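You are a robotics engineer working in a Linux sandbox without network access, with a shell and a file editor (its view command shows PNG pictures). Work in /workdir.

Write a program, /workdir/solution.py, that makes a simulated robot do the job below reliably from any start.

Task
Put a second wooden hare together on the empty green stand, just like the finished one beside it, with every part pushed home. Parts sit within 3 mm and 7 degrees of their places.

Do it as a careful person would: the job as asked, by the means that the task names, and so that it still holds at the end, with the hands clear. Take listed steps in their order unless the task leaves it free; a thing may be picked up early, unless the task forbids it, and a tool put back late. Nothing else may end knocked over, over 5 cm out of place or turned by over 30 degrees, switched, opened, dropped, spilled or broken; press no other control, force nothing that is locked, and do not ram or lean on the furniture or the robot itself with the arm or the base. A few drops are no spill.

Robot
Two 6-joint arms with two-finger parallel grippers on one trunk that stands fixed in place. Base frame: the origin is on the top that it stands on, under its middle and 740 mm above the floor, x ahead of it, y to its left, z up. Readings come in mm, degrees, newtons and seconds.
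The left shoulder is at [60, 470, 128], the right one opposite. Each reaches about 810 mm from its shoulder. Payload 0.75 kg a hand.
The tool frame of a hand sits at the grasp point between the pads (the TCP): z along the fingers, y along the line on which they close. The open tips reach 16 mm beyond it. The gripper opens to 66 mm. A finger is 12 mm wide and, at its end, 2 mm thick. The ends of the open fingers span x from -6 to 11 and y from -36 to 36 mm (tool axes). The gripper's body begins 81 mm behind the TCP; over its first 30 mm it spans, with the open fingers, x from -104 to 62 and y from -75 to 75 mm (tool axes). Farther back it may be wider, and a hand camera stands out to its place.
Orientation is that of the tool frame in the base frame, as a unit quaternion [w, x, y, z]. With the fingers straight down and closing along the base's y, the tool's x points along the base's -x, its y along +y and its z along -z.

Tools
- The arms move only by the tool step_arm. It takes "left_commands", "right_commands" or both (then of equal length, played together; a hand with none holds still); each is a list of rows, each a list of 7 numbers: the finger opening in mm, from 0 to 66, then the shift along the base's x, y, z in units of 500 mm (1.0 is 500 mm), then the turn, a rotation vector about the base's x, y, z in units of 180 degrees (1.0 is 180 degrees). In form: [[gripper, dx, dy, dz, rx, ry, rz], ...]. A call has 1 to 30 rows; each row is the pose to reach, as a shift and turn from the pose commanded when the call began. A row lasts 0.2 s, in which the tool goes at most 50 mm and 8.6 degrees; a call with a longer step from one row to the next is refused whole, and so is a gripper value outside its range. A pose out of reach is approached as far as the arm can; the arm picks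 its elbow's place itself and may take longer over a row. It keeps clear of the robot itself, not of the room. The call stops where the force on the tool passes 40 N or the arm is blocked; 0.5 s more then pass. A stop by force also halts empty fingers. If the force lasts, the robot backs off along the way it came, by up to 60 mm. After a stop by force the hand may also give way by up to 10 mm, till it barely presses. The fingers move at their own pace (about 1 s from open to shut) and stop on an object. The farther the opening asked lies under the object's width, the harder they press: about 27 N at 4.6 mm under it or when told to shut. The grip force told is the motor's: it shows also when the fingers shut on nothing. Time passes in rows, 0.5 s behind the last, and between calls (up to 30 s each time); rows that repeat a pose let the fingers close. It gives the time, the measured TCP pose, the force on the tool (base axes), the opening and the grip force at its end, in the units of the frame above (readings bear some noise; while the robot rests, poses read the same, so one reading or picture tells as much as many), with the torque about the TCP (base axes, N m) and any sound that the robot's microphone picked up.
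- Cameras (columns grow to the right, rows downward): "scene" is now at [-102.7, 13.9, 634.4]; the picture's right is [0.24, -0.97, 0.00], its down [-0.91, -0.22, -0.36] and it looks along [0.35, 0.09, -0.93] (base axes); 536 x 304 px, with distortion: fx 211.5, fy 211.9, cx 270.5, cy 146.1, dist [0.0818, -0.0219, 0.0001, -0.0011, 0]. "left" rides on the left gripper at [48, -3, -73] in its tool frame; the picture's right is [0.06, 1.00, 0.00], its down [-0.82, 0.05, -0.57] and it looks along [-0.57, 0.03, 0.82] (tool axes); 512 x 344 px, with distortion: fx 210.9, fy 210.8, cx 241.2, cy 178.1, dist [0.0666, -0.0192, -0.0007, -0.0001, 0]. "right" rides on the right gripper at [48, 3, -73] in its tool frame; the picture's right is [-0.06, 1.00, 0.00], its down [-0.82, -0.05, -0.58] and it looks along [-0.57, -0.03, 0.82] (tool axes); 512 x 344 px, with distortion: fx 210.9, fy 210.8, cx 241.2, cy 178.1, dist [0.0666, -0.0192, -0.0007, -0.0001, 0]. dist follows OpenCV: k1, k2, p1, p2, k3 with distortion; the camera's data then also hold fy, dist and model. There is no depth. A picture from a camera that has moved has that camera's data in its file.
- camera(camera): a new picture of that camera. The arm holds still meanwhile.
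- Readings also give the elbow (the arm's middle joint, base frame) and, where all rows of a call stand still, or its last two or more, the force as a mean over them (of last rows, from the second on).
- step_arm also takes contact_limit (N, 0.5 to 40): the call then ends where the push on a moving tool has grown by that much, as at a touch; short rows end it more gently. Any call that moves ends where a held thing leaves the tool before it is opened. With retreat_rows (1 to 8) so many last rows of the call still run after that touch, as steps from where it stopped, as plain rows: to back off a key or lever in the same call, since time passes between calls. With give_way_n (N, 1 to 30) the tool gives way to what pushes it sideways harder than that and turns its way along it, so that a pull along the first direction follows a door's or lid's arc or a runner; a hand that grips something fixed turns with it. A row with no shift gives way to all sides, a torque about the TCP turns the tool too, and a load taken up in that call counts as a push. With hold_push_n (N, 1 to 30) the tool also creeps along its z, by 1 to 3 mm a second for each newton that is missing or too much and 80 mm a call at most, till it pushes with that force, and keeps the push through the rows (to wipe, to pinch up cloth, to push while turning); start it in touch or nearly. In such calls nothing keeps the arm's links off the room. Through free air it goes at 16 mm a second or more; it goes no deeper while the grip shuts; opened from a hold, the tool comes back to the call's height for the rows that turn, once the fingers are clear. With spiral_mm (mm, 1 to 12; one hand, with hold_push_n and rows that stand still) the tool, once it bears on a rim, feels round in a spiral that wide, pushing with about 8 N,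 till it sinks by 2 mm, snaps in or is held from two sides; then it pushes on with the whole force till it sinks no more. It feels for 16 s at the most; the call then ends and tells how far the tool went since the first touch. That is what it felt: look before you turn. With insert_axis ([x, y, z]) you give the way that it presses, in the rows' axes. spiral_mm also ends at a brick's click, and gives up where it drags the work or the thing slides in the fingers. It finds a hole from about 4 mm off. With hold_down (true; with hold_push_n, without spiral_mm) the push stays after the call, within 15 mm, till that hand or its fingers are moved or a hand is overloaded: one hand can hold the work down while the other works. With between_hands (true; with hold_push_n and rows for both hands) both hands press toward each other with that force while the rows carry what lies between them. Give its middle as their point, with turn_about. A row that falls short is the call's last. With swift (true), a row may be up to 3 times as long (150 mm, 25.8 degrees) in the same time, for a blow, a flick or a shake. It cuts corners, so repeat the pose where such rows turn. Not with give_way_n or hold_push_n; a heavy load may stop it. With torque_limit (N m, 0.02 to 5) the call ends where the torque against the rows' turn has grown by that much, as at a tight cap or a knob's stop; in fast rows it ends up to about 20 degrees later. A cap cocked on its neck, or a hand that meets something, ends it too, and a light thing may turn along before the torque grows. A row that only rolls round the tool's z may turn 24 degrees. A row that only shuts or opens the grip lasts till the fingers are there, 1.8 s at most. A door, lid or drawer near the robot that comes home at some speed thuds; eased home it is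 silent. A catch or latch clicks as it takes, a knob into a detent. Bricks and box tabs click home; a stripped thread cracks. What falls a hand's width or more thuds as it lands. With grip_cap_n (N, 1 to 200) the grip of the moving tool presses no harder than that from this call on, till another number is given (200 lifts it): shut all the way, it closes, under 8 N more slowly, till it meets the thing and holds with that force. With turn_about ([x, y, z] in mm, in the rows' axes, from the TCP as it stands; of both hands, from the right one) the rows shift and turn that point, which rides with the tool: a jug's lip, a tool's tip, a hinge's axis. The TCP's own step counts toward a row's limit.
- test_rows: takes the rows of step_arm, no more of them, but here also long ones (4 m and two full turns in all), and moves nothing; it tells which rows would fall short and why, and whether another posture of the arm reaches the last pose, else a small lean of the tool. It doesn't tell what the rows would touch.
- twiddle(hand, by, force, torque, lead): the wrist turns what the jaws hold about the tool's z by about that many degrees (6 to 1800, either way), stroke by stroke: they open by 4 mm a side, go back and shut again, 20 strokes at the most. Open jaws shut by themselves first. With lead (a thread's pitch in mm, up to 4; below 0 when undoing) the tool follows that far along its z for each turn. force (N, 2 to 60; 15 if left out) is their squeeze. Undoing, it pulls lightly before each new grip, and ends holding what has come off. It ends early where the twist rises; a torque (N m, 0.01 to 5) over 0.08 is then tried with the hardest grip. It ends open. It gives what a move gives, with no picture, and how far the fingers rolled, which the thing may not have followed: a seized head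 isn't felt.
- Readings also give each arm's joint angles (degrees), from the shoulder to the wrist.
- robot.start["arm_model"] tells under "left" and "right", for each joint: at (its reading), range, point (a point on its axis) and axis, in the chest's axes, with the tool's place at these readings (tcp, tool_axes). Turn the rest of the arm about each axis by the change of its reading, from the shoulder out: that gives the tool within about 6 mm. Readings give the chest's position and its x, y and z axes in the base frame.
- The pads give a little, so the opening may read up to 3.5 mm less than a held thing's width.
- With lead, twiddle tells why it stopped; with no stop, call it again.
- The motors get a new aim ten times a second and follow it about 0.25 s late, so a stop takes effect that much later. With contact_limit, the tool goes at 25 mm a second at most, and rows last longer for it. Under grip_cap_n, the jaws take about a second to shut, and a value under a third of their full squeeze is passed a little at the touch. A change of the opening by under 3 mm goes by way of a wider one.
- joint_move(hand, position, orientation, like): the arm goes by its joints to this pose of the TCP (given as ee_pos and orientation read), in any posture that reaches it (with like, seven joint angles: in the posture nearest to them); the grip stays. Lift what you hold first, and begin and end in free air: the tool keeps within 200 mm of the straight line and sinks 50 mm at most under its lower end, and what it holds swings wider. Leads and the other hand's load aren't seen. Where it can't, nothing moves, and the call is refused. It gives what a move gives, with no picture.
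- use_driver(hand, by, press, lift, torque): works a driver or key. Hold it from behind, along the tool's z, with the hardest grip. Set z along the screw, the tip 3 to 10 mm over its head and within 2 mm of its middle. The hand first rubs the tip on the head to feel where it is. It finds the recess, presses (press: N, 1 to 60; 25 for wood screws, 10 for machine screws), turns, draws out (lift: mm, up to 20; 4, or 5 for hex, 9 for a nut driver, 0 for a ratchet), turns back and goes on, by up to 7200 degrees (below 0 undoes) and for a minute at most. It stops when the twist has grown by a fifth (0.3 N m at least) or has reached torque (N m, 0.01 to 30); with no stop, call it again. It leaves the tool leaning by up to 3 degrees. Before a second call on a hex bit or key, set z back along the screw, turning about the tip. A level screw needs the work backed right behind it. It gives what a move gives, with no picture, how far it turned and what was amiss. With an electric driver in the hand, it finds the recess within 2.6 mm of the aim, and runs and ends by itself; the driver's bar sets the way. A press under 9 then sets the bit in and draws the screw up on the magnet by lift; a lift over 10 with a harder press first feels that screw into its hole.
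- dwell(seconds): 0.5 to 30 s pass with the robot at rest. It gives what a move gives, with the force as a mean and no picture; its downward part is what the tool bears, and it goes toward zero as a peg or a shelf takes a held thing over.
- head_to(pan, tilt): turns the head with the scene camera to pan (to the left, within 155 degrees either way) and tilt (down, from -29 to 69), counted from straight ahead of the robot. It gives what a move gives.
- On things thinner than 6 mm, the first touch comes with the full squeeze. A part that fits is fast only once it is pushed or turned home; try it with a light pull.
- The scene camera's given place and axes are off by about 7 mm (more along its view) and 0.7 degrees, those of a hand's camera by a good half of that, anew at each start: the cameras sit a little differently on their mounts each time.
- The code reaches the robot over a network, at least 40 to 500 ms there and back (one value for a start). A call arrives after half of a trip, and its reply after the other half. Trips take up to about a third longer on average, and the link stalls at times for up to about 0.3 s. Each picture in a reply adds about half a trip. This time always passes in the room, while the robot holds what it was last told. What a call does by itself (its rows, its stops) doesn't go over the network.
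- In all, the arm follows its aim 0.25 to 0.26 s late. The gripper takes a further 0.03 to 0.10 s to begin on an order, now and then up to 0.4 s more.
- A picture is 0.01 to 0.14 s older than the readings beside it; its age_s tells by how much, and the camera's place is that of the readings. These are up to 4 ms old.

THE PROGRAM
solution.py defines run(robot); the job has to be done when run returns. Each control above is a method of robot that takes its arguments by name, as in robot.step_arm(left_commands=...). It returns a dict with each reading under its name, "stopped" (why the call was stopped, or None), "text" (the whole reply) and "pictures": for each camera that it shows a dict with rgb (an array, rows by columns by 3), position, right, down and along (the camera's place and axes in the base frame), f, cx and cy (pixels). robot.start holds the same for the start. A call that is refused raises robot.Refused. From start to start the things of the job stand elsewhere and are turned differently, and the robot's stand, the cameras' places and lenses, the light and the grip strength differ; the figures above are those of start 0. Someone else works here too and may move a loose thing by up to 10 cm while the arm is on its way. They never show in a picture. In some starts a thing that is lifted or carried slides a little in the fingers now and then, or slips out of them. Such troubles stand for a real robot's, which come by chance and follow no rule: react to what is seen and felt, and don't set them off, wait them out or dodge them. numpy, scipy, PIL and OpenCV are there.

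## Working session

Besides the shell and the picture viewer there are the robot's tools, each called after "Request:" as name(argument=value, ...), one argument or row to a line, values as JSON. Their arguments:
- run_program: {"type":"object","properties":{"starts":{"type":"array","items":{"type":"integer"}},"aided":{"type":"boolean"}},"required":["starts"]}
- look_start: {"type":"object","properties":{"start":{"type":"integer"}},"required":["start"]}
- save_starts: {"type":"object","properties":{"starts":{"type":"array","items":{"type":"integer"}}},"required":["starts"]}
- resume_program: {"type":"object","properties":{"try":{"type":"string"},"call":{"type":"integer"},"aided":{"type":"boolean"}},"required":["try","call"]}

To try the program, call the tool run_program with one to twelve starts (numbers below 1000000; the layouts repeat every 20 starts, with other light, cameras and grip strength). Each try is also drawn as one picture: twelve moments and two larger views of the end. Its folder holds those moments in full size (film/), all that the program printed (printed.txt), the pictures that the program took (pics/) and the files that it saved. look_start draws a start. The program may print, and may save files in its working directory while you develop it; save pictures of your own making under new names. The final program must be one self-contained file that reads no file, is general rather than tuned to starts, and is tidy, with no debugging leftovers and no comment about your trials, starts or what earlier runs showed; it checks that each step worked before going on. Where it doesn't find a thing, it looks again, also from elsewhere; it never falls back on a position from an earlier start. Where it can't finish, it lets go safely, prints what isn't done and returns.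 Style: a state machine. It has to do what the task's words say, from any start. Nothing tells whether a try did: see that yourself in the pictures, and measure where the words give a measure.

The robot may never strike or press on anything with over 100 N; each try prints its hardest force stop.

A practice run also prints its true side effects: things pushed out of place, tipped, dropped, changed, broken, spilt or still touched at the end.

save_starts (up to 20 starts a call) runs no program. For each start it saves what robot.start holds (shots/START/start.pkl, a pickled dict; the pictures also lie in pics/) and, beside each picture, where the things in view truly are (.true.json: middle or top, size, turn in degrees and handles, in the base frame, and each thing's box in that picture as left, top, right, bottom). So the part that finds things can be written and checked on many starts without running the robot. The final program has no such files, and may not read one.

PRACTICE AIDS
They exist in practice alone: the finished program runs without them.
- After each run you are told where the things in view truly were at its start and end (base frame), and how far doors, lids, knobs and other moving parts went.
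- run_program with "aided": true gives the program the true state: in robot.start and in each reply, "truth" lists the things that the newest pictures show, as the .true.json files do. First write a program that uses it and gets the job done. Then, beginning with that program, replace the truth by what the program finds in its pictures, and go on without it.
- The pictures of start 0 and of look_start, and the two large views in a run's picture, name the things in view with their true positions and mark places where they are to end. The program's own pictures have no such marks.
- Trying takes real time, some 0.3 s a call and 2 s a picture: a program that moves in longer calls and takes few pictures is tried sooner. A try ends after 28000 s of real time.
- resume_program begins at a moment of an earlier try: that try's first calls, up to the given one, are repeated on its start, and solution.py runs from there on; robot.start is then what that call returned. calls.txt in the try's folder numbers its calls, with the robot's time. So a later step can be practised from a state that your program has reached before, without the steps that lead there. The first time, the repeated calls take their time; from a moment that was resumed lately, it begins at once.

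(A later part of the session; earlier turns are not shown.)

```bash
cd /workdir; cat src/i_job.py
```

```text
# ---------------------------------------------------------------- the job

TRIES = 12
HOME = 1.4
# How to hold a part on each attempt to enter its seat: aside in two directions, and twisted.
PROBES = (0, 0, 0), (0, 0, 0), (0, 0, 0), (0, 0, 3.5), (0, 0, -3.5), (0.8, 0, 0), (-0.8, 0, 0), (0, 0.8, 0), (0, -0.8, 0)


class Job:
    """The state machine. Each state is a method that returns the next state, or None at the end."""

    def __init__(self, robot):
        self.robot, self.room = robot, Room([Arm(robot, "left"), Arm(robot, "right")])
        self.finder = Finder(robot, self.room)
        self.tries, self.setbacks, self.standing_out = Counter(), [], {}
        self.arm = self.watcher = self.part = self.grasp = self.planner = None
        self.origin = self.target = self.seat = self.offset = None
        self.calibrated, self.watch_posts, self.attempts = False, [], 0

    def run(self):
        state = self.survey
        while state:
            try:
                state = state()
            except (Blocked, self.robot.Refused, ValueError, np.linalg.LinAlgError) as trouble:
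                print("Setback:", trouble)
                state = self.recover if state != self.finish else None

    def may_try(self, what, limit):
        self.tries[what] += 1
        return self.tries[what] <= limit

    # ---- finding out and choosing

    def survey(self):
        """Finds the stand, calibrates the arms on it and finds the parts."""
        if not self.may_try("survey", 3):
            return self.finish
        if not any(self.finder.find_stands(self.finder.overview(pan)) for pan in (0, 25, -25)):
            return self.survey
        pictures = self.finder.calibrate()
        if pictures is None:
            return self.survey
        self.calibrated = True
        self.finder.search(pictures, 2)
        return self.choose

    def choose(self):
        """Decides which part is next and how to take it up."""
        room, finder = self.room, self.finder
        due = [kind for kind in KINDS if room.free_seats(kind) and self.tries[kind] < TRIES * len(kind.seats)
               and not (kind in NEEDS and room.free_seats(NEEDS[kind]))]
        if not due:
            return self.review
        kind = due[0]
        self.tries[kind] += 1
        overview = finder.take_stock()
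        finder.search([overview], 2, finder.clutter)
        in_doubt = not room.found(kind, PLAIN) and self.tries[kind] > 3 and self.may_try(("doubt", kind), 1)
        if in_doubt or not room.found(kind):
            finder.search([finder.overview()] + finder.sweep(), 5)
        parts = sorted(room.found(kind), key=self.rank)
        others = [part for part in room.loose if part.kind is not kind and not part.engaged]
        boxed_in = [part for part in others if kind is BODY and self.tries[kind] < 4 and Planner(room, part).boxed_in()]
        in_the_way = [other for other in others if any(norm(other.middle - part.middle) < 90 for part in parts)]
        for part in boxed_in + parts + in_the_way:
            self.planner = Planner(room, part, finder.free_spots(overview, part), self.setbacks, part.kind is kind)
            grip = self.planner.first_grip()
            if grip:
                self.part, (self.arm, self.grasp, self.arm.grip) = part, grip
                return self.pick
        self.tries[kind] += 2
        if parts:
            return self.choose
        room.set_fitted(room.fitted + [(kind, room.free_seats(kind)[0])])
        return self.examine

    def rank(self, part):
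        """Sorts parts of one kind: doubtful ones and those that gave trouble come last, lying ones first."""
        troubles = sum(norm(hand[:3, 3] - part.middle) < 40 for _, hand in self.setbacks)
        return troubles / 20 - min(part.score, PLAIN), part.pose[2, 2]

    # ---- handling a part

    def pick(self):
        """Takes the part up, and measures how it sits in the fingers."""
        arm, part, grasp, finder = self.arm, self.part, self.grasp, self.finder
        self.setbacks.append((arm, part.pose @ grasp.hand))
        self.room.travel(arm, part.pose @ grasp.hand @ shift(z=-APPROACH))
        for back in (16, 0):
            if finder.see_loose(arm, part) < FAINT:
                self.room.loose.remove(part)
                self.withdraw(0 if back else APPROACH - 16)
                return self.choose
            hand = part.pose @ grasp.hand
            if back:
                arm.glide(hand @ shift(z=-back))
        if arm.creep(hand, hand[:3, 2], stride=4, push=4, spread=0.5) > 2.5:
            raise Blocked(f"the fingers did not get round the {part.kind.name}")
        arm.relax()
        opening = arm.opening
        arm.set_grip(0)
        if not max(3, grasp.width - 5) < arm.opening < grasp.width + 4:
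            arm.set_grip(opening)
            self.room.loose.remove(part)
            raise Blocked(f"the grip missed the {part.kind.name}")
        in_hand = inverse(arm.hand) @ part.pose
        part.in_hand = shift(y=-(in_hand @ grasp.hand)[1, 3]) @ in_hand
        arm.load, part.width, part.twists = part, arm.opening, 0.0
        self.origin, self.watch_posts, self.tries["carry"] = part.pose, [], 0
        if part.engaged:
            self.draw_out()
        else:
            arm.glide(shift(z=22) @ arm.hand, 8)
        part.engaged = False
        finder.see_held([arm.look()], part)
        self.setbacks.pop()
        return self.carry

    def draw_out(self):
        """Pulls the held part gently out of a slot or off its seat."""
        arm, kind = self.arm, self.part.kind
        way = -(arm.hand @ self.part.in_hand)[:3, :3] @ kind.way
        if arm.creep(shift(*(kind.travel + 6) * way) @ arm.hand, way, stride=4, push=9) > 5:
            raise Blocked(f"the {kind.name} did not come free")

    def carry(self):
        """Decides where the held part goes."""
        self.target, self.seat = self.planner.destination(self.arm, self.grasp, self.may_try("carry", 3))
        if self.target:
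            return self.approach
        if self.seat is None or self.tries["carry"] > 5:
            self.seat = self.origin
        return self.set_down if self.tries["carry"] < 8 else self.lower

    def set_down(self):
        """Puts the part on a free spot, to be taken up anew."""
        arm, part = self.arm, self.part
        self.room.travel(arm, shift(z=25) @ self.seat @ inverse(part.in_hand))
        self.finder.see_held([arm.look()], part)
        arm.glide(shift(z=9) @ self.seat @ inverse(part.in_hand))
        arm.creep(shift(z=-12) @ self.seat @ inverse(part.in_hand), -Z, push=2.5, spread=0.8)
        return self.let_go

    def lower(self):
        """Lowers the part straight down, where there is no way to a better spot."""
        arm, part = self.arm, self.part
        if self.may_try(("lower", part), 2):
            resting_place = self.room.laid(part.kind.shape, arm.hand @ part.in_hand)
            arm.creep(shift(z=-8) @ resting_place @ inverse(part.in_hand), -Z, stride=5, push=2.5, spread=1)
        return self.let_go

    def let_go(self):
        """Leaves the part where it is, as a loose one."""
        part = self.part
        self.release()
        part.certainty = stiffness((3, 3, 2, 5, 5, 5))
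        if self.finder.see_loose(self.arm, part) < SEEN:
            self.room.loose.remove(part)
        return self.choose

    def release(self):
        """Opens the fingers as far as there is room, and draws them back."""
        arm, part = self.arm, self.part
        arm.relax()
        part.pose, part.in_hand, arm.load = arm.hand @ part.in_hand, None, None
        things = self.room.things(part)
        openings = [min(arm.opening + spare, MAX_OPENING) for spare in (16, 11, 7)]
        arm.set_grip(next((wide for wide in openings if clearance(hand_shapes(arm.hand, wide), things, 1) >= 1), openings[-1]))
        self.withdraw(APPROACH)

    def withdraw(self, distance):
        """Draws the hand back along its fingers, or as far as the arm can."""
        arm = self.arm
        for back in np.arange(distance, 0, -8):
            if arm.slack(arm.joints_for(arm.hand @ shift(z=-back))) > 0:
                return arm.glide(arm.hand @ shift(z=-back), 12)

    # ---- putting a part in

    def sight(self):
        """Looks at the held part and its seat. Returns how far it is out of the seat, and its offset to the side."""
        kind, (number, spin) = self.part.kind, self.target
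        self.seat = self.finder.see_seat(self.arm, self.watcher, number) @ spin
        miss = carry(inverse(self.seat) @ self.part.pose, kind.joint) - kind.joint
        return -miss @ kind.way, miss - (miss @ kind.way) * kind.way

    def aim(self, out):
        """The pose of the hand that holds the part so far out of its seat."""
        return self.seat @ shift(*-out * self.part.kind.way) @ self.offset @ inverse(self.part.in_hand)

    def course(self, out):
        """That pose, the way into the seat, and the point of the hand that enters first."""
        kind = self.part.kind
        return self.aim(out), self.seat[:3, :3] @ kind.way, carry(self.part.in_hand, kind.joint)

    def approach(self):
        """Brings the part before its seat."""
        arm, kind = self.arm, self.part.kind
        self.seat, self.offset, self.attempts = self.planner.seated(*self.target), np.eye(4), 0
        self.setbacks.append((arm, self.aim(0)))
        self.room.travel(arm, self.aim(kind.travel + HOVER))
        return self.post_watcher

    def post_watcher(self):
        """Brings the other hand's camera to a new side of the seat."""
        arm, kind = self.arm, self.part.kind
        hands = [self.aim(kind.travel + 5), self.aim(0), self.aim(0) @ shift(z=-APPROACH), arm.hand]
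        point = carry(self.seat, kind.joint - (kind.travel + 5) * kind.way)
        watcher = self.finder.post_watcher(arm, point, hands, self.watch_posts[-1:])
        if watcher:
            self.watch_posts.append(watcher.camera_at(watcher.joints)[:3, 3])
        self.watcher = watcher or (self.watcher if self.attempts else None)
        self.sight()
        return self.line_up

    def line_up(self):
        """Holds the part just short of its seat, squarely before it."""
        arm, kind, probe = self.arm, self.part.kind, PROBES[self.attempts]
        self.offset = shift(*np.dot(probe[:2], [X, np.cross(kind.way, X)])) @ turn(kind.way, probe[2])
        before = kind.travel + (20 if kind is ARM else 14)
        for _ in range(4):
            if norm(difference(self.aim(0), arm.hand)[3:]) > 14:
                self.setbacks.pop()
                self.watch_posts = []
                return self.carry
            arm.glide(self.aim(before), 8)
            self.sight()
            miss = difference(self.aim(before), arm.hand, carry(self.part.in_hand, kind.joint))
            if norm(miss[:3]) < 5 and norm(miss[3:]) < 5:
                return self.enter
        raise Blocked(f"the {kind.name} could not be lined up")

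    def enter(self):
        """Centres the part on its seat, and feels it in by a few millimetres."""
        arm, kind = self.arm, self.part.kind
        for depth, push in ((-6, 3), (4.5, 3), (4.5, 4.5)):
            arm.thread(*self.course(kind.travel), depth, push)
            out, aside = self.sight()
            if out < kind.travel - 2.5 and norm(aside) < 3:
                self.offset[:3, 3] = aside
                return self.push_home
            if kind is ARM and depth > 0 and out > kind.travel - 1.2:
                break
        arm.relax()
        arm.glide(shift(*-14 * self.course(0)[1]) @ arm.hand, 8)
        self.attempts += 1
        if self.attempts == len(PROBES):
            raise Blocked(f"the {kind.name} would not enter its seat")
        return self.post_watcher if self.attempts % 3 == 2 else self.line_up

    def push_home(self):
        """Slides the part to the end of its seat and lets go of it."""
        for _ in range(3):
            self.arm.creep(*self.course(-2 if self.part.kind.way[2] else -1), stride=3, push=3, spread=0.7)
            out, self.offset[:3, 3] = self.sight()
            if out < 1.6:
                break
        self.release()
        self.setbacks.pop()
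        self.room.loose.remove(self.part)
        self.room.set_fitted(self.room.fitted + [(self.part.kind, self.target[0])])
        return self.check

    # ---- checking

    def check(self):
        """Looks at the part that was last put in, from where the hands are."""
        kind, number = self.room.fitted[-1]
        found, out = self.finder.judge(self.finder.watch(self.arm, self.watcher), kind, number)
        home = found.score > 0.3 and found.count > 30 and out < (3.5 if kind is ARM else HOME)
        return self.choose if home else self.examine

    def examine(self):
        """Looks at the part that was last put in, from two new sides."""
        room, (kind, number) = self.room, self.room.fitted[-1]
        point = carry(room.stand @ kind.seats[number], kind.shape.middle)
        self.assess(self.finder.view_hare(point, 2, 170, (kind, number)), kind, number)
        return self.press

    def assess(self, pictures, kind, number):
        """Notes what is to be done about a part of the hare: nothing, pressing it in, or putting it in anew."""
        room = self.room
        if not pictures:
            return
        found, out = self.finder.judge(pictures, kind, number)
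        self.standing_out.pop((kind, number), None)
        if found.count < 25 or found.score > SEEN and out < HOME:
            return
        if found.score > SEEN and kind is ARM:
            self.standing_out[kind, number] = out
        elif kind not in [NEEDS.get(other) for other, _ in room.fitted]:
            room.set_fitted([entry for entry in room.fitted if entry != (kind, number)])
            if found.score > SEEN:
                room.loose.append(Part(kind, found.pose, stiffness((2, 2, 2, 2, 2, 2)), engaged=True))

    def press(self):
        """Pushes an arm of the hare that stands out home with the shut fingertips."""
        room = self.room
        entry = next((entry for entry in self.standing_out if self.may_try(entry, 5)), None)
        if entry is None:
            return self.choose
        kind, number = entry
        planner, seat = Planner(room, Part(kind, None, None), setbacks=self.setbacks), room.stand @ kind.seats[number]
        choice = cheapest(product(room.arms, pokes()), lambda arm, poke: planner.awkwardness(arm, seat @ poke.hand),
                          lambda arm, poke: planner.fitting(arm, poke, seat))[1]
        if choice is None:
            return self.press
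        arm, poke = self.arm, _ = choice

        def aim(out):
            return room.stand @ kind.seats[number] @ shift(*-out * kind.way) @ poke.hand

        self.setbacks.append((arm, aim(0)))
        arm.set_grip(30)
        room.travel(arm, aim(kind.travel + HOVER))
        self.finder.agree([arm.look()])
        arm.set_grip(0)
        arm.glide(aim(self.standing_out[entry] + 6), 8)
        arm.creep(aim(-0.7 - 0.7 * self.tries[entry]), seat[:3, :3] @ kind.way, spread=0.8)
        arm.relax()
        arm.glide(aim(kind.travel + HOVER))
        self.setbacks.pop()
        del self.standing_out[entry]
        return self.press

    def review(self):
        """Looks at the whole hare from all round."""
        room = self.room
        if not self.may_try("review", 7):
            return self.finish
        pictures = self.finder.view_hare(carry(room.stand, [-10, 0, 85]), 4, 220)
        before = len(room.fitted)
        for kind, number in room.fitted[::-1]:
            self.assess(pictures, kind, number)
        to_press = any(self.tries[entry] < 5 for entry in self.standing_out)
        return self.press if to_press or len(room.fitted) < before else self.finish

    # ---- trouble and the end

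    def recover(self):
        """Gets clear after a move that failed."""
        room, arm = self.room, self.arm
        if not self.may_try("recover", 30):
            return self.finish
        if not self.calibrated:
            return self.survey
        if arm is None:
            return self.choose
        if arm.has_lost_hold():
            return self.save_slip
        arm.relax()
        if arm.load is None:
            self.withdraw(APPROACH if arm.hand[2, 3] < 200 else 0)
            return self.choose
        if self.may_try(("back off", self.part.kind, self.tries[self.part.kind], self.tries["carry"]), 2):
            if self.part.engaged or clearance(arm.shapes()[4:], [(room.hare, room.stand)]) < 5:
                self.draw_out()
            elif arm.hand[2, 3] < 60:
                arm.glide(shift(z=25) @ arm.hand, 8)
        return self.carry

    def save_slip(self):
        """Deals with a part that has slipped. If the fingers still pinch something, they do not drag it off."""
        room, arm, part = self.room, self.arm, self.part
        part.width = 0.0
        arm.set_grip(0)
        if arm.opening < 2.5:
            room.loose.remove(part)
            arm.load = None
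            return self.recover
        part.width = arm.opening
        if part.engaged or arm.hand[2, 3] < 60 or clearance(arm.shapes()[:1], [(room.hare, room.stand)]) < 15:
            return self.let_go
        self.tries["carry"] = max(self.tries["carry"], 3)
        return self.carry

    def finish(self):
        """Takes the hands away and tells what is not done."""
        room = self.room
        for arm in room.arms:
            try:
                if arm.load:
                    self.lower()
                    self.release()
                room.park(arm)
            except Blocked as trouble:
                print(f"The {arm.side} arm could not park:", trouble)
        undone = [f"{kind.name} not fitted" for kind in KINDS for _ in room.free_seats(kind)]
        undone += [f"{kind.name} stands {out:.1f} mm out" for (kind, _), out in self.standing_out.items()]
        print("Not done: " + ", ".join(undone) if undone else "The hare is complete.")


def run(robot):
    Job(robot).run()
```

```bash
cd /workdir; cat src/h_finder.py
```

```text
# ---------------------------------------------------------------- finding things

ON_TABLE = (20, 20, 1, 0.3, 0.3, 20)
NEARBY = (4, 4, 3, 0.6, 0.6, 2.5)
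IN_FINGERS = (1.2, 0.6, 1.2, 1.5, 3, 1.5)
# Scores of a fit: for a thing that is known to be there, for one that may not be, and for one that leaves no doubt.
FAINT, SEEN, PLAIN = 0.14, 0.22, 0.4
TWISTS = np.arange(-45, 45, 0.5)
PART_PAINTS = sorted({kind.paint for kind in KINDS})
FIELD = np.stack(np.meshgrid(np.arange(-100, 560, 4.0), np.arange(-480, 481, 4.0), [0.0], indexing="ij"), -1)[:, :, 0]
# Views of the stand for the right arm, mirrored for the left: shift of the aim, azimuth, elevation, distance.
SURVEY = (((0, 0), 60, 65, 270), ((0, 0), 10, 60, 230), ((20, -130), 0, 75, 290), ((0, -120), 90, 65, 280),
          ((0, 0), 90, 88, 240), ((0, 0), 130, 50, 250), ((40, -40), 185, 65, 260), ((30, -130), 180, 80, 280))


class Finder:
    """Takes the pictures and keeps the room's knowledge up to date."""

    def __init__(self, robot, room):
        self.robot, self.room = robot, room
        self.head_error, self.head_tint = np.eye(4), BOARD_TINT
        self.clutter = 0

    def overview(self, pan=0):
        """A picture from the head, with both arms out of the way."""
        self.room.park_both()
        self.robot.head_to(pan=pan, tilt=68)
        picture = Picture(self.robot.camera(camera="scene")["pictures"]["scene"], self.head_tint)
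        picture.pose = self.head_error @ picture.pose
        picture.bystanders = [shape for arm in self.room.arms for shape in arm.shapes()] + self.room.fixtures()
        return picture

    def look_at(self, point, earlier=(), others=(), distance=190, elevation=45):
        """A list with a close picture of a point, from a side that adds to the earlier ones; empty if there is no way."""
        room, eyes = self.room, [picture.pose[:3, 3] for picture in earlier]
        for arm, joints in islice(room.lookouts(room.arms, point, eyes, others, distance, elevation), 5):
            try:
                arm.grip = MAX_OPENING
                room.park(room.other(arm))
                room.go(arm, joints, 20)
                return [arm.look()]
            except Blocked:
                continue
        return []

    def look_round(self, point, count, others=(), distance=190, elevation=45):
        pictures = []
        for _ in range(count):
            pictures += self.look_at(point, pictures, others, distance, elevation)
        return pictures

    # ---- the stand, the finished hare and the board

    def find_stands(self, picture):
        """Finds the empty stand and the finished hare roughly. Returns whether it did."""
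        count, labels, stats, centres = cv2.connectedComponentsWithStats(np.uint8(picture.paints[GREEN] > 127))
        places = [picture.on_level(centres[k], STAND_TOP) for k in range(1, count) if stats[k, cv2.CC_STAT_AREA] > 60]
        places = [place for place in places if norm(place) < 800]
        found = []
        for shape, reach in ((STAND, 20), (FINISHED_HARE, 60)):
            poses = [shift(*place[:2]) @ spin for place in places for spin in spins(24)]
            poses = shortlist([picture], shape, poses, grid(reach, 4), 4, band=6)
            best = poses and best_fit([picture], shape, poses, stiffness((9, 9, 6, 0.7, 0.7, 9)), reaches=(3, 2, 1.5))
            if not best or best.score < FAINT:
                return False
            found.append(levelled(best.pose))
            places = [place for place in places if norm((place - found[0][:3, 3])[:2]) > 70]
        stand, self.room.model = found
        # From this far off the empty stand looks much the same from either end; it faces as the finished one does.
        self.room.stand = max((stand @ spin for spin in spins(2)), key=lambda pose: pose[:3, 0] @ self.room.model[:3, 0])
        self.room.board = self.room.stand @ shift(5)
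        return True

    def calibrate(self):
        """Looks at the stand from many sides with each hand. Returns the pictures, or None if it saw too little."""
        room, sightings, pictures = self.room, [], []
        first_guess = room.stand
        for arm in room.arms:
            arm.find_fingers([arm.look()])
            own = []
            for (dx, dy), azimuth, elevation, distance in SURVEY:
                target = room.stand[:3, 3] + [dx, dy * arm.sign, 10]
                try:
                    room.travel(arm, arm.viewpoint(target, azimuth * arm.sign, elevation, distance), 35)
                except Blocked:
                    continue
                picture, others = arm.look(), [(FINISHED_HARE, room.model)]
                own.append(picture)
                if len(own) == 1:
                    arm.gauge()
                pose = slide([picture], STAND, room.stand, grid(60, 4), others, 7)[1]
                found = fit([picture], STAND, pose, stiffness((15, 15, 15, 4, 4, 4)), others, (10, 7, 5, 3, 2, 1.5, 1.5))
                if found.score > 0.35 and found.count > 80:
                    weight = np.linalg.cholesky(loosened(found.information / 2, [0.3] * 3 + [0.15] * 3)).T
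                    sightings.append((arm, picture.joints, inverse(picture.pose) @ found.pose, weight))
                    room.stand = calibrate(room.arms, sightings, first_guess)
            if sum(sighting[0] is arm for sighting in sightings) < 4:
                return None
            arm.find_fingers(own)
            room.stand = calibrate(room.arms, sightings, first_guess)
            arm.tint = board_tint([arm.place(picture) for picture in own], room.stand @ shift(5))
            pictures += own
        for picture in pictures:
            picture.arm.place(picture).balance(picture.arm.tint)
        correction = room.stand @ inverse(first_guess)
        room.model = correction @ room.model
        room.board = self.measure(pictures, BOARD, correction @ room.board)
        pictures.insert(0, self.calibrate_head())
        room.model = self.measure(pictures, FINISHED_HARE, room.model)
        return pictures

    def calibrate_head(self):
        """Corrects the head camera's pose and tint by the stand and the board. Returns its picture."""
        picture, things = self.overview(), joined([(BOARD, self.room.board), (STAND, self.room.stand)])
        pose = slide([picture], things, np.eye(4), grid(40, 3), band=6)[1]
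        error = inverse(fit([picture], things, pose, stiffness((9, 9, 9, 0.8, 0.8, 1)), reaches=(4, 3, 2, 1.5, 1.5)).pose)
        picture.pose, self.head_error = error @ picture.pose, error @ self.head_error
        self.head_tint = board_tint([picture], self.room.board)
        picture.balance(self.head_tint)
        return picture

    def measure(self, pictures, shape, pose, reach=24):
        """The pose of one of the big things that stand level on the table."""
        others = [thing for thing in self.room.things() if thing[0] is not shape]
        pose = slide(pictures, shape, pose, grid(reach, 3), others, 4)[1]
        return levelled(fit(pictures, shape, pose, stiffness(ON_TABLE), others, (8, 5, 3, 2, 1.5)).pose)

    # ---- loose parts

    def take_stock(self):
        """Forgets the parts that are no longer where they were, and follows the stand. Returns the overview."""
        room, picture = self.room, self.overview()
        room.stand = levelled(room.stand)
        room.loose = [part for part in room.loose if room.hidden(part.middle, picture.pose[:3, 3], picture.bystanders)
                      or vote([picture], [part.kind.paint], part.middle + grid(7, 2)[None], []).max() > 0.2]
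        pose = slide([picture], room.hare, room.stand, grid(120, 4), band=6)[1]
        if norm(difference(pose, room.stand)[:3]) > 12:
            room.stand = shortlist([picture], room.hare, [pose @ spin for spin in spins(36)], grid(12, 3), 1, band=6)[0]
            room.stand = self.measure([picture] + self.look_round(room.stand[:3, 3], 2, distance=260), room.hare, room.stand)
        if not room.missing():
            self.clutter = maximum_filter(self.blobs([picture]), (1, 5, 5)).clip(0)
        return picture

    def blobs(self, pictures):
        """For each paint of the parts, how much it stands out at each point of the field."""
        room = self.room
        ground, known = FIELD + room.support(FIELD)[..., None] * Z, room.things() + [(BOARD, room.board)]
        votes = np.max([vote(pictures, PART_PAINTS, ground + height * Z, known) for height in (6, 20)], 0)
        return gaussian_filter(votes, (0, 1.3, 1.3)) - gaussian_filter(votes, (0, 12, 12))

    def spots(self, pictures, clutter):
        """Places that show the paint of a missing part, the likeliest first: strength, point and kinds."""
        room, spots, blobs, wanted = self.room, [], self.blobs(pictures) - clutter, self.room.missing(PLAIN)
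        for layer, row, column in np.argwhere((blobs == maximum_filter(blobs, (1, 9, 9))) & (blobs > 0.1)):
            point, kinds = FIELD[row, column], [kind for kind in wanted if kind.paint == PART_PAINTS[layer]]
            if kinds and all(norm((point - arm.shoulder)[:2]) > ARM_BASE.high[0] + 15 for arm in room.arms):
                spots.append((blobs[layer, row, column], point + (room.support(point) + 12) * Z, kinds))
        for slot in RACK_SLOTS if EAR in wanted else ():
            point = carry(room.board @ slot, EAR.shape.middle)
            if all(norm(part.middle - point) > 10 for part in room.loose):
                spots.append((0.12 + 2 * vote(pictures, [EAR.paint], point + grid(3, 1.5)[None], []).max(), point, [EAR]))
        return sorted(spots, key=itemgetter(0), reverse=True)

    def search(self, pictures, patience, clutter=0):
        """Inspects the likeliest spots till all parts are known for sure, or till too many spots have held none."""
        room, tried = self.room, []
        while room.missing(PLAIN) and patience:
            spots = [(strength, point, kinds) for strength, point, kinds in self.spots(pictures, clutter)
                     if not any(paint == kinds[0].paint and norm(point - earlier) < 20 for paint, earlier in tried)]
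            if not spots:
                break
            room.unknown = [point for strength, point, _ in spots if strength > 0.3]
            _, point, kinds = spots[0]
            tried.append((kinds[0].paint, point))
            patience -= not self.inspect(point, kinds)
        room.unknown, wanted = [], room.missing(PLAIN)
        room.loose = [part for part in room.loose if part.score >= PLAIN or part.kind in wanted]

    def sweep(self):
        """Hand pictures that together cover the table round the board."""
        points = [carry(self.room.board, [x, y, 0]) for y, x in product((-300, -100, 100, 300), (-120, 120))]
        return [picture for point in points for picture in self.look_at(point, distance=280, elevation=70)]

    def inspect(self, point, kinds):
        """Looks at a spot from two sides and notes the part that lies there. Returns whether there is one."""
        room = self.room
        others = room.things() + room.fixtures()
        pictures = self.look_round(point, 2, others)
        for picture in pictures:
            picture.paints = picture.paints * (1 - cover(picture, room.things()))
        if not pictures:
            return False
        options = [(self.identify(pictures, kind, point), kind) for kind in kinds]
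        found, kind = max(options, key=lambda option: evidence(option[0]))
        for other in kinds if FAINT < found.score < PLAIN and len(pictures) > 1 else ():
            propped = self.identify_propped(pictures, other, point)
            if propped.score > 0.3 and evidence(propped) > evidence(found) + 10:
                found, kind = propped, other
        if found.score < SEEN or found.count < 40 or clearance([(kind.shape, found.pose)], room.things()) < -5:
            return False
        certainty = loosened(found.information, (2.5, 2.5, 2, 0.7, 0.7, 0.7))
        room.loose.append(self.squared(Part(kind, found.pose, certainty, score=found.score)))
        return True

    def identify(self, pictures, kind, point):
        """The best fit of a kind of part near a point, among all the ways in which it can lie."""
        room, shape = self.room, kind.shape
        beyond = np.abs(carry(inverse(room.board), point)[:2]) - BOARD.high[:2]
        outward = room.board[:3, beyond.argmax()] * np.sign(carry(inverse(room.board), point)[beyond.argmax()])
        attitudes = [spin @ resting(shape, up) for up, _ in kind.rests for spin in spins(18)]
        if abs(beyond.max()) < 50:
            attitudes += [turn(np.cross(Z, outward), lean) @ pose for lean in (10, 22) for pose in attitudes[:18]]
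        poses = [shift(*point[:2]) @ attitude for attitude in attitudes]
        for reach, step, keep in ((32, 4, 30), (4.5, 1.5, 8)):
            poses = shortlist(pictures, shape, [room.laid(shape, pose) for pose in poses], grid(reach, step), keep, band=1 + step / 2)
        if kind is EAR:
            poses += [slide(pictures, shape, room.board @ slot, grid(6, 1.5))[1] for slot in RACK_SLOTS
                      if norm(carry(room.board @ slot, shape.middle) - point) < 30]
        return self.refine(pictures, shape, poses, stiffness((6, 6, 2, 8, 8, 12)))

    def identify_propped(self, pictures, kind, point):
        """The best fit of a kind of part near a point, in any attitude in which something may prop it up."""
        shape = kind.shape
        place = shift(*triangulate(pictures, kind.paint, point, 0.7 * shape.radius))
        poses = [place @ frame(attitude, -attitude @ shape.middle) for attitude in Rotation.random(700, 0).as_matrix()]
        poses = shortlist(pictures, shape, poses, cloud(14, 4.5), 16, band=4)
        poses = [nudge(pose, np.r_[0, 0, 0, lean], shape.middle) for pose in poses for lean in cloud(12, 12)]
        found = self.refine(pictures, shape, shortlist(pictures, shape, poses, cloud(5, 2), 10), stiffness((6, 6, 6, 12, 12, 12)))
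        gap = clearance([(shape, found.pose)], self.room.floor() + self.room.things())
        return found if -6 < gap < 5 else found._replace(score=0)

    def refine(self, pictures, shape, poses, prior):
        """The best fit near one of these poses, or turned from there about the shape's own axis."""
        others = self.room.things() + [(BOARD, self.room.board)]
        found = best_fit(pictures, shape, poses, prior, others, (5, 3, 2, 1.5))
        found = best_fit(pictures, shape, [found.pose @ spin for spin in spins(12)], prior, others, (5, 3, 2, 1.5))
        return fit(pictures, shape, found.pose, prior, others, (2.5, 1.5, 1.5))

    def squared(self, part):
        """The feet and the collar are alike on both faces, and an ear in the rack is turned just as the rack is."""
        if part.kind in (FEET, COLLAR) and part.pose[2, 2] < 0:
            part.pose = nudge(part.pose, np.r_[0, 0, 0, 180 * part.pose[:3, 0]], part.kind.shape.middle)
        for slot in RACK_SLOTS if part.kind is EAR else ():
            error = difference(self.room.board @ slot, part.pose, EAR.shape.middle)
            if norm(error[:3]) < 8 and angle_between(part.pose[:3, 2], Z) < 20:
                part.pose = nudge(part.pose, error * [0, 0, 0, 1, 1, 1], EAR.shape.middle)
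                part.certainty = part.certainty + stiffness((99, 99, 99, 0.5, 0.5, 0.5))
                part.engaged = True
        return part

    def see_loose(self, arm, part):
        """Refines a loose part's pose from where the hand is. Returns the score of the fit."""
        picture, shape = arm.look(), part.kind.shape
        others = self.room.things(part) + [(BOARD, self.room.board)]
        found = best_fit([picture], shape, [part.pose, slide([picture], shape, part.pose, grid(7, 1), others)[1]],
                         part.certainty, others)
        part.pose, part.certainty = found.pose, loosened(found.information, (0.7, 0.7, 0.7, 0.3, 0.3, 0.3))
        self.squared(part).score = max(part.score, found.score)
        return found.score

    def free_spots(self, picture, part):
        """Flat places with room round them, where a part can be set down."""
        room, spots = self.room, []
        things = room.things(part) + room.fixtures()
        holders = carry(room.board, [piece.middle for piece in BOARD.pieces[1:]])
        for x, y in product((-135, -45, 45, 135), range(-220, 221, 40)):
            spot = carry(room.board, [x, y, 0])
            firm = abs(x) < BOARD.high[0] or vote([picture], [OAK], spot + grid(40, 8)[None], []).min() > 0.1
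            gap = min(clearance([(UNKNOWN_PART, shift(*spot))], things, 60), norm(holders - spot).min() - 50)
            if firm and gap > 10:
                spots.append((abs(spot[1]) / 4 - gap, spot))
        return [spot for _, spot in sorted(spots, key=itemgetter(0))[:6]]

    # ---- the held part and the hare

    def post_watcher(self, arm, point, hands, earlier):
        """Brings the other camera to see a point from a new side, clear of this arm at these poses. Returns its arm."""
        room = self.room
        busy = [shape for hand in hands for shape in arm.shapes(arm.joints_for(hand), arm.opening + 16)]
        others = room.things() + room.fixtures() + arm.shapes(arm.joints_for(hands[0]))[:4]
        eyes = [arm.camera_at(arm.joints)[:3, 3], *earlier]
        for watcher, joints in islice(room.lookouts([room.other(arm)], point, eyes, others, 165, 27, busy), 4):
            try:
                watcher.grip = MAX_OPENING
                room.go(watcher, joints, 20)
                return watcher
            except Blocked:
                continue
        return None

    def watch(self, arm, watcher):
        """Pictures from the hand that watches, if there is one, and from the hand at work."""
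        pictures = [hand.look() for hand in (arm, watcher) if hand][::-1]
        if watcher:
            pictures[0].bystanders = arm.shapes()[:4]
        return self.agree(pictures, arm.shapes()[4:])

    def find_hare(self, picture, others):
        """The pose in which a picture shows the unfinished hare, or None."""
        room = self.room
        others = [*others, *(thing for thing in room.things() if thing[0] is not room.hare)]
        found = fit([picture], room.hare, room.stand, stiffness(NEARBY), others)
        if found.score < PLAIN:
            planes = grid(16, 1.6), grid(12, 1.5) @ picture.pose[:3, :3].T
            poses = [slide([picture], room.hare, room.stand, offsets, others)[1] for offsets in planes]
            poses += shortlist([picture], room.hare, [room.stand @ turn(Z, angle) for angle in (-21, -14, -7, 7, 14, 21)],
                               planes[0], 1, others)
            found = best_fit([picture], room.hare, [found.pose, *poses], stiffness(NEARBY), others)
        return found.pose if found.score > FAINT and found.count > 40 else None

    def agree(self, pictures, others=()):
        """Takes the hare's pose from the last picture, and corrects the poses of the other pictures by it."""
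        room, kept = self.room, pictures[-1:]
        room.stand = upright(room.stand, room.hare.middle)
        for picture in pictures[::-1]:
            pose = self.find_hare(picture, others)
            if pose is not None and picture is pictures[-1]:
                room.stand = pose
            elif pose is not None:
                picture.pose = room.stand @ inverse(pose) @ picture.pose
                kept.insert(0, picture)
        return kept

    def view_hare(self, point, count, distance, without=None):
        """Pictures of a point of the hare from several sides."""
        room = self.room
        others = [(assembly([entry for entry in room.fitted if entry != without]), room.stand)] if without else []
        return self.agree(self.look_round(point, count, others + room.things()[1:] + room.fixtures(), distance, 30))

    def firmness(self, part, hand):
        """Information matrix of a held part's pose. The egg's twist is left to the sight of its peg."""
        untwisted = stiffness((99, 99, 99, 99, 99, 0.1), hand @ part.in_hand)
        return stiffness(IN_FINGERS, hand) + untwisted * (part.kind is EGG)

    def see_held(self, pictures, part):
        """Measures how a part sits in the fingers of the hand that took the last picture, also after it has slid."""
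        hand, shape = pictures[-1].arm.hand, part.kind.shape
        others, prior = self.room.things() + [(BOARD, self.room.board)], self.firmness(part, hand)
        expected = hand @ part.in_hand

        def merit(option):
            change = difference(option.pose, expected, shape.middle)
            return evidence(option) - 8 - norm(change[:3]) / 2 - norm(change[3:]) / 5 if option.score > 0.3 else -np.inf

        found = fit(pictures, shape, expected, prior, others)
        if found.score < PLAIN:
            offsets = grid(14, 1.5)[:, [0, 2, 1]] @ hand[:3, :3].T
            poses = (nudge(expected, np.r_[0, 0, 0, angle * hand[:3, 1]], shape.middle) for angle in range(-48, 49, 6))
            moved = max((fit(pictures, shape, pose, prior, others) for pose in shortlist(pictures, shape, poses, offsets, 3, others, 1.2)),
                        key=merit)
            found = moved if merit(moved) > evidence(found) else found
        if part.kind in (BODY, HEAD):
            backward = fit(pictures, shape, found.pose @ turn(Z, 180), prior, others)
            found = backward if evidence(backward) > evidence(found) + 10 else found
        part.pose = found.pose if found.score > FAINT else expected
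        if part.kind is EGG:
            self.see_peg(pictures, part, others)
        part.in_hand = inverse(hand) @ part.pose

    def see_peg(self, pictures, egg, others):
        """Finds how the egg's square peg is turned, which its round shell does not show."""
        tip = carry(egg.pose, EGG.joint)
        if tip[2] < self.room.support(tip) + 1:
            return
        found = best_fit(pictures, EGG_PEG, [egg.pose @ turn(Z, angle) for angle in range(-45, 45, 15)],
                         stiffness((0.3, 0.3, 0.3, 0.3, 0.3, 15), egg.pose), others + [(EGG_SHELL, egg.pose)], (3, 2, 2, 1.5, 1.5))
        apart = (TWISTS - heading(inverse(egg.pose) @ found.pose) + 45) % 90 - 45
        votes = 0.75 * egg.twists + (0.01 + found.score * found.count) * np.exp(-0.5 * (apart / 4) ** 2)
        egg.pose, egg.twists = egg.pose @ turn(Z, TWISTS[votes.argmax()]), np.roll(votes, len(votes) // 2 - votes.argmax())

    def see_seat(self, arm, watcher, number):
        """Measures the held part and its seat together. Returns the seat's pose."""
        room, part, pictures = self.room, arm.load, self.watch(arm, watcher)
        self.see_held(pictures, part)
        host, seat, others = HOSTS.get(part.kind), part.kind.seats[number], room.things()[1:]
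        in_fingers = part.kind.shape, part.pose, self.firmness(part, arm.hand)
        whole = room.hare, upright(room.stand, room.hare.middle), stiffness(NEARBY)
        base, held = fit_together(pictures, [whole, in_fingers], others, adjust=True)
        room.stand = base.pose
        if host:
            others.append((assembly([entry for entry in room.fitted if entry[0] is not host]), room.stand))
            alone = host.shape, room.stand @ host.seats[0], stiffness((1, 1, 1, 0.5, 0.5, 3))
            base, held = fit_together(pictures, [alone, (part.kind.shape, held.pose, in_fingers[2])], others, (3, 2, 1.5))
            seat = inverse(host.seats[0]) @ seat
        if min(base.score, held.score) < FAINT:
            raise Blocked(f"lost sight of the {part.kind.name} or its seat")
        part.pose, part.in_hand = held.pose, inverse(arm.hand) @ held.pose
        return base.pose @ seat

    def judge(self, pictures, kind, number):
        """Measures one part of the hare against the rest. Returns its fit, and how far it stands out of its seat."""
        room, seat = self.room, kind.seats[number]
        rest = assembly([entry for entry in room.fitted if entry != (kind, number)])
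        prior = stiffness(np.r_[0.8 + 3 * np.abs(kind.way), 3, 3, 4], room.stand @ seat)
        results = []
        for out in range(0, int(kind.travel) + 5, 4):
            guesses = [(rest, room.stand, stiffness(NEARBY)), (kind.shape, room.stand @ seat @ shift(*-out * kind.way), prior)]
            stand, found = fit_together(pictures, guesses, room.things()[1:])
            results.append((found, -(inverse(stand.pose @ seat) @ found.pose)[:3, 3] @ kind.way))
            if found.score > PLAIN:
                break
        return max(results, key=lambda result: evidence(result[0]))
```

```bash
cd /workdir; cat src/e_arm.py
```

```text
# ---------------------------------------------------------------- arms

UPPER_ARM, FOREARM, HAND = np.array([59.55, 0, 300]), 300.0, 199.7
JOINT_RANGE = np.array([[-40, 125], [-38, 70], [2, 178], [-175, 175], [12, 126], [-175, 175]], float)
TOOL_TO_HAND = shift(2.9, 0, 16.5)
MAX_OPENING = 66.0


class Blocked(Exception):
    """A move did not get where it was meant to."""


class Arm:
    """One arm: its kinematics, its calibration, and moves that make up for the play of its joints."""

    def __init__(self, robot, side):
        self.robot, self.side = robot, side
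        self.sign = 1.0 if side == "right" else -1.0
        self.shoulder = np.add(robot.start["chest position"], robot.start["arm_model"][side]["point"][1])
        self.offsets = np.zeros(6)
        self.lag, self.looseness = np.zeros(6), np.ones(6)
        self.strain = np.zeros(3)
        self.grip = MAX_OPENING
        self.read(robot.start)
        self.nominal_mount = inverse(self.tool(self.joints)) @ Picture(robot.start["pictures"][side]).pose
        self.mount = self.nominal_mount
        self.camera_to_hand = inverse(self.mount) @ TOOL_TO_HAND
        self.rest = self.joints_for(shift(330, -430 * self.sign, 270) @ DOWN)
        self.tint = BOARD_TINT
        self.load = None

    def read(self, reply):
        w, x, y, z = reply[self.side + "_orientation"]
        tool = frame(Rotation.from_quat([x, y, z, w]).as_matrix(), reply[self.side + "_ee_pos"])
        told = np.delete(reply[self.side + "_joint angles"], 2)
        joints = self.solve(tool)
        self.joints = joints if np.all(np.abs(joints - told) < 2) else told
        self.opening = reply[self.side + "_gripper_width"]
        self.force = np.array(reply.get(self.side + "_mean force", reply[self.side + "_force"]))
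        self.reply = reply

    def links(self, joints):
        """Elbow, wrist and tool frame at these joint angles."""
        waist = shift(*self.shoulder) @ turn(Z, self.sign * joints[0])
        elbow = waist @ turn(Y, joints[1]) @ shift(*UPPER_ARM) @ turn(Y, joints[2] - 90)
        wrist = elbow @ shift(FOREARM) @ turn(X, self.sign * joints[3]) @ turn(Y, joints[4])
        return elbow, wrist, wrist @ turn(X, self.sign * joints[5]) @ shift(HAND) @ turn(Y, 90)

    def tool(self, joints):
        return self.links(joints)[2]

    def solve(self, tool):
        """Joint angles for a tool frame; nan where it is out of reach."""
        wrist = tool[:3, 3] - HAND * tool[:3, 2] - self.shoulder
        upper = norm(UPPER_ARM)
        cosine = (wrist @ wrist - upper ** 2 - FOREARM ** 2) / (2 * upper * FOREARM)
        if abs(cosine) > 1:
            return np.full(6, np.nan)
        bend = np.arccos(cosine)
        lean = np.arctan2(norm(wrist[:2]), wrist[2]) - np.arctan2(FOREARM * np.sin(bend), upper + FOREARM * cosine)
        crank = np.arctan2(UPPER_ARM[0], UPPER_ARM[2])
        waist, shoulder, elbow = np.degrees([np.arctan2(wrist[1], wrist[0]), lean - crank, bend + crank])
        m = (turn(Z, waist) @ turn(Y, shoulder + elbow - 90)).T[:3, :3] @ (tool @ turn(Y, -90))[:3, :3]
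        roll, pitch, spin = np.degrees([np.arctan2(m[1, 0], -m[2, 0]), np.arccos(np.clip(m[0, 0], -1, 1)),
                                        np.arctan2(m[0, 1], m[0, 2])])
        return np.array([self.sign * waist, shoulder, elbow, self.sign * roll, pitch, self.sign * spin])

    def camera_at(self, joints):
        return self.tool(joints + self.offsets) @ self.mount

    def hand_at(self, joints):
        return self.camera_at(joints) @ self.camera_to_hand

    @property
    def hand(self):
        return self.hand_at(self.joints)

    def joints_for(self, hand):
        return self.solve(hand @ inverse(self.mount @ self.camera_to_hand)) - self.offsets

    def slack(self, joints):
        """Degrees to the nearest joint limit; negative where the posture is out of reach."""
        if np.isnan(joints).any():
            return -1.0
        stretched = joints[2] - 25
        return min(np.min(joints - JOINT_RANGE[:, 0]), np.min(JOINT_RANGE[:, 1] - joints), stretched)

    def levers(self, joints):
        """How far the upper arm and the forearm reach out."""
        shoulder, elbow = np.radians(np.cumsum(joints[1:3]))
        return UPPER_ARM @ [np.cos(shoulder), 0, np.sin(shoulder)], FOREARM * np.sin(elbow)

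    def sag(self, joints):
        """By how much each joint sinks from its command under the arm's weight."""
        upper, fore = self.levers(joints)
        return np.array([0, 0.0031 * upper + 0.0017 * fore, 0.0015 * fore, 0, 0, 0])

    def play(self, joints):
        """By how much each joint trails its command; the shoulder's grows with its load."""
        return self.looseness * [0.12, np.clip(0.1 + 0.0016 * sum(self.levers(joints)), 0.4, 0.95), 0.4, 0.2, 0.22, 0.15]

    def gauge(self):
        """Measures the play of the shoulder and the elbow by rocking them to and fro."""
        swing, lost = np.array([0, -2.8, 2.2, 0, 0, 0]), []
        for sign in (1, -1, 1, -1, 1):
            before = self.joints
            step = difference(self.tool(before + sign * swing), self.tool(before))
            self.call([step / 2, step, step])
            lost.append(np.abs(swing) - np.abs(self.joints - before))
        self.looseness[1:3] *= 0.92 * (np.mean(lost[1:], 0) / 2 / self.play(self.joints))[1:3].clip(0.4, 1.4)
        self.lag = np.where(swing, np.sign(swing) * self.play(self.joints), self.lag)

    def call(self, rows, **options):
        rows = [[float(self.grip), *map(float, np.r_[row[:3] / 500, row[3:] / 180])] for row in rows]
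        try:
            reply = self.robot.step_arm(**{self.side + "_commands": rows}, **options)
        except self.robot.Refused as refusal:
            raise Blocked(str(refusal)) from refusal
        self.read(reply)
        if self.has_lost_hold():
            raise Blocked(f"the {self.load.kind.name} slipped in the fingers")
        return reply

    def has_lost_hold(self):
        return self.load is not None and self.opening < 0.6 * self.load.width

    def follow(self, path, pace=45.0, settle=0, ease=False):
        """Runs through a list of joint angles, pace mm a row at most, and stays at the last for some rows.

        With ease, joints that stay are left in the middle of their play, where they stay put best.
        """
        aims = [self.joints + self.lag - self.sag(self.joints)]
        self.lag = self.lag * (not ease)
        for last, joints in zip([self.joints, *path], path):
            self.lag = np.where(np.abs(joints - last) > 0.03, np.sign(joints - last) * self.play(joints), self.lag)
            aims.append(joints + self.lag - self.sag(joints))
        rows = []
        for last, aim in zip(aims, aims[1:]):
            count = 1
            while True:
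                poses = [self.tool(last + (aim - last) * k / count) for k in range(count + 1)]
                steps = np.array([difference(b, a) for a, b in zip(poses, poses[1:])])
                excess = max(norm(steps[:, :3]).max() / pace, norm(steps[:, 3:]).max() / 8.2)
                if excess <= 1:
                    break
                count = max(count + 1, int(count * excess))
            rows += poses[1:]
        origin, rows = self.tool(aims[0]), rows + rows[-1:] * settle
        while rows:
            now, rows = rows[:21], rows[21:]
            stopped = self.call([difference(row, origin) for row in now])["stopped"]
            if stopped:
                self.lag = np.zeros(6)
                raise Blocked(stopped)
            origin = now[-1]

    def line(self, hand, step=8.0):
        """Joint angles along the straight line from here to a pose of the hand."""
        start = self.hand
        change = difference(hand, start)
        count = int(max(norm(change[:3]) / step, norm(change[3:]) / 6)) + 1
        path = [self.joints_for(nudge(start, change * (k + 1) / count)) for k in range(count)]
        if np.isnan(path).any():
            raise Blocked("out of reach")
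        return path

    def glide(self, hand, pace=15.0):
        self.strain = np.zeros(3)
        self.follow(self.line(hand, min(pace, 8)), pace, 1)

    def effect(self, point):
        """How a degree of each joint shifts a point of the hand and turns the hand."""
        return np.array([difference(self.hand_at(self.joints + 0.1 * e), self.hand, point) / 0.1 for e in np.eye(6)]).T

    def correction(self, miss, point, spread):
        """The joint step that best makes up for a small miss of a point of the hand.

        Every joint that moves adds some scatter, and one that turns back through its play adds more,
        so only those are moved that are worth it.
        """
        error, effect = miss / spread, self.effect(point) / spread[:, None]
        options, backlash = [], 0.05 + 0.25 * self.play(self.joints)
        for moved in map(np.array, product((True, False), repeat=6)):
            columns, step = effect[:, moved], np.zeros(6)
            step[moved] = np.linalg.solve(columns.T @ columns + 0.02 * np.eye(moved.sum()), columns.T @ error)
            scatter = moved * np.where(step * self.lag >= 0, 0.05, backlash)
            options.append((np.sum((error - effect @ step) ** 2) + np.sum((effect * scatter) ** 2), step))
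        return min(options, key=itemgetter(0))[1]

    def thread(self, hand, way, point, depth, push):
        """Feeds a point of the hand to a depth through a mouth, at which it is when the hand has this pose.

        Where it can, the shoulder alone makes the stroke; it waits near the mouth, and on its rim, while the others take aim.
        """
        def remaining():
            return difference(hand, self.hand, point)[:3] @ way

        swing = self.effect(point)[:3, 1]
        if abs(unit(swing) @ way) < 0.93:
            return self.feed(hand, way, point, depth, push)
        stroke = np.eye(6)[1] / (swing @ way)
        spread = np.r_[0.25 + 0.9 * np.abs(way), 1.5 - 0.8 * np.abs(way)]
        behind, left, patience = self.strain @ way, remaining(), 9
        for _ in range(30):
            held_up = behind > 1.5 and -1.5 < left < 1.5
            miss = difference(hand, self.hand_at(self.joints + max(left, 0) * stroke), point)
            miss[:3] -= (miss[:3] @ way) * way
            aim = self.correction(miss, point, spread) * (np.abs(miss / spread).max() > 1.6 and (left > 0.3 or held_up))
            if left < 0.8 - depth:
                break
            if aim.any() and left < 7 and patience > 0:
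                step, patience = 0, patience - (2 if held_up else 1)
            elif behind > (push if self.force @ way < -3.5 else push + 4):
                break
            else:
                step, aim = 2.2, aim * (left >= 7)
            self.follow([self.joints + aim + step * stroke], ease=True)
            done, left = left - remaining(), remaining()
            behind = behind / 3 if done > max(0.6 * step, 0.8) else behind + (step - done) * (step > 0)
        self.strain = behind * way

    def feed(self, hand, way, point, depth, push):
        """Threads by plain shifts, which the arm follows more evenly than steps with a turn in them."""
        miss, behind, start = difference(hand, self.hand, point)[:3], 0.0, self.joints
        for _ in range(20):
            left = miss @ way
            if left < 0.8 - depth or behind > (push if self.force @ way < -3.5 else push + 4):
                break
            step = 2.2 * way + 0.55 * (miss - left * way) * (left > -1)
            self.call([np.r_[(self.tool(self.line(shift(*step) @ self.hand)[-1]) - self.tool(self.joints))[:3, 3], 0, 0, 0]])
            miss = difference(hand, self.hand, point)[:3]
            done = left - miss @ way
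            behind = behind / 3 if done > 1.3 else behind + 2.2 - done
        self.lag = np.where(np.abs(self.joints - start) > 0.1, np.sign(self.joints - start) * self.play(self.joints), self.lag)
        self.strain = behind * way

    def creep(self, hand, way, point=(0, 0, 0), stride=2.0, push=3.5, spread=0.4):
        """Inches along a way toward a pose of the hand, keeping a point of it on that line.

        A hand that is held up only pushes straight on, till it is push mm behind its orders. Returns the distance left.
        """
        def remaining():
            return difference(hand, self.hand, point)[:3] @ way

        spread = np.r_[spread + 0.3 * np.abs(way), 0.8, 0.8, 0.8]
        behind, left = 0.0, remaining()
        for _ in range(int(max(left, 0) / stride + push) + 7):
            bearing = self.force @ way < -3.5
            if left < 0.7 or behind > (push if bearing else push + 4):
                break
            step = min(left, stride)
            goal = shift(*step * way) @ self.hand if behind > 1 else shift(*(step - left) * way) @ hand
            self.follow([self.joints + self.correction(difference(goal, self.hand, point), point, spread)])
            done, left = left - remaining(), remaining()
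            behind = behind + step - done if done < 0.6 * step else behind / 3
        self.strain = self.strain + behind * way
        return left

    def relax(self):
        """Takes back the orders that the hand could not follow, so that it stops pressing."""
        strain, self.strain = self.strain, np.zeros(3)
        if norm(strain) > 1:
            self.call([np.r_[-strain, 0, 0, 0]])
        height = self.hand[2, 3]
        for _ in range(6):
            if self.force[2] > 4.5 and self.hand[2, 3] < height + 0.6:
                self.call([np.r_[2.5 * Z, 0, 0, 0]])

        self.grip = float(np.clip(opening, 0, MAX_OPENING))
        self.call([np.zeros(6)])

    def shapes(self, joints=None, opening=None):
        """The hand, the forearm and what the hand holds, as they would be at these joint angles."""
        joints = self.joints if joints is None else joints
        elbow, _, tool = self.links(joints + self.offsets)
        hand = tool @ self.mount @ self.camera_to_hand
        held = [(self.load.kind.shape, hand @ self.load.in_hand)] if self.load else []
        return hand_shapes(hand, self.opening if opening is None else opening) + [(FOREARM_SHAPE, elbow)] + held

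    def look(self):
        picture = Picture(self.robot.camera(camera=self.side)["pictures"][self.side], self.tint)
        picture.arm, picture.joints, picture.opening = self, self.joints, self.opening
        return self.place(picture)

    def place(self, picture):
        """Gives one of this arm's pictures its pose according to the calibration."""
        picture.pose = self.camera_at(picture.joints)
        picture.riders = hand_shapes(self.camera_to_hand, picture.opening)[:2]
        return picture

    def viewpoint(self, target, azimuth, elevation, distance, squint=27):
        """The pose of the hand whose camera sees a point so many degrees off the fingers' direction."""
        hand = turn(Z, azimuth) @ turn(Y, elevation + squint - 90) @ DOWN
        eye = target - distance * (turn(Z, azimuth) @ turn(Y, elevation))[:3, 0]
        return shift(*(eye - (hand @ inverse(self.camera_to_hand))[:3, 3])) @ hand

    def find_fingers(self, pictures):
        """Measures how the camera sits on the hand, from the open fingers in its pictures."""
        view = copy.copy(pictures[0])
        view.pose, view.riders = np.eye(4), []
        view.image = np.mean([picture.image for picture in pictures], 0)
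        view.paints = np.broadcast_to(np.uint8(255 / (1 + (view.image.mean(2) / 105) ** 6)), view.paints.shape)
        ends, roots = fingers(round(view.opening, 1))
        pose = inverse(self.nominal_mount) @ TOOL_TO_HAND
        pose = shortlist([view], ends, [shift(z=depth) @ pose for depth in range(-20, 21, 2)], grid(16, 1.5), 1)[0]
        for reaches in ((8, 6, 4), (4, 3, 2, 2)):
            pose = fit([view], ends, pose, stiffness((4, 4, 4, 0.2, 0.2, 0.2)), [(roots, pose)], reaches).pose
        self.camera_to_hand = pose
        self.mount = TOOL_TO_HAND @ inverse(pose)


def calibrate(arms, sightings, stand):
    """Finds joint offsets and camera mounts under which all sightings show the stand in one place.

    A sighting is an arm, its joint angles, the stand's pose in its camera, and a weighting matrix.
    """
    seats = [TOOL_TO_HAND @ inverse(arm.camera_to_hand) for arm in arms]
    spread = np.r_[np.tile([1, 1, 1, 2.5, 1.5, 2, 1.5, 1.5, 1.5, 0.4, 0.4, 0.4], len(arms)), 10, 10, 3]

    def misfit(values):
        for arm, seat, own in zip(arms, seats, values[:-3].reshape(-1, 12)):
            arm.offsets, arm.mount = own[:6], nudge(seat, own[6:], inverse(seat)[:3, 3])
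        pose = nudge(stand, np.r_[values[-3:-1], 0, 0, 0, values[-1]])
        errors = [weight @ difference(arm.camera_at(joints) @ seen, pose, STAND.middle)
                  for arm, joints, seen, weight in sightings]
        return np.concatenate([*errors, values / spread])

    values = least_squares(misfit, np.zeros(len(spread)), loss="soft_l1", xtol=1e-4).x
    misfit(values)
    return nudge(stand, np.r_[values[-3:-1], 0, 0, 0, values[-1]])
```

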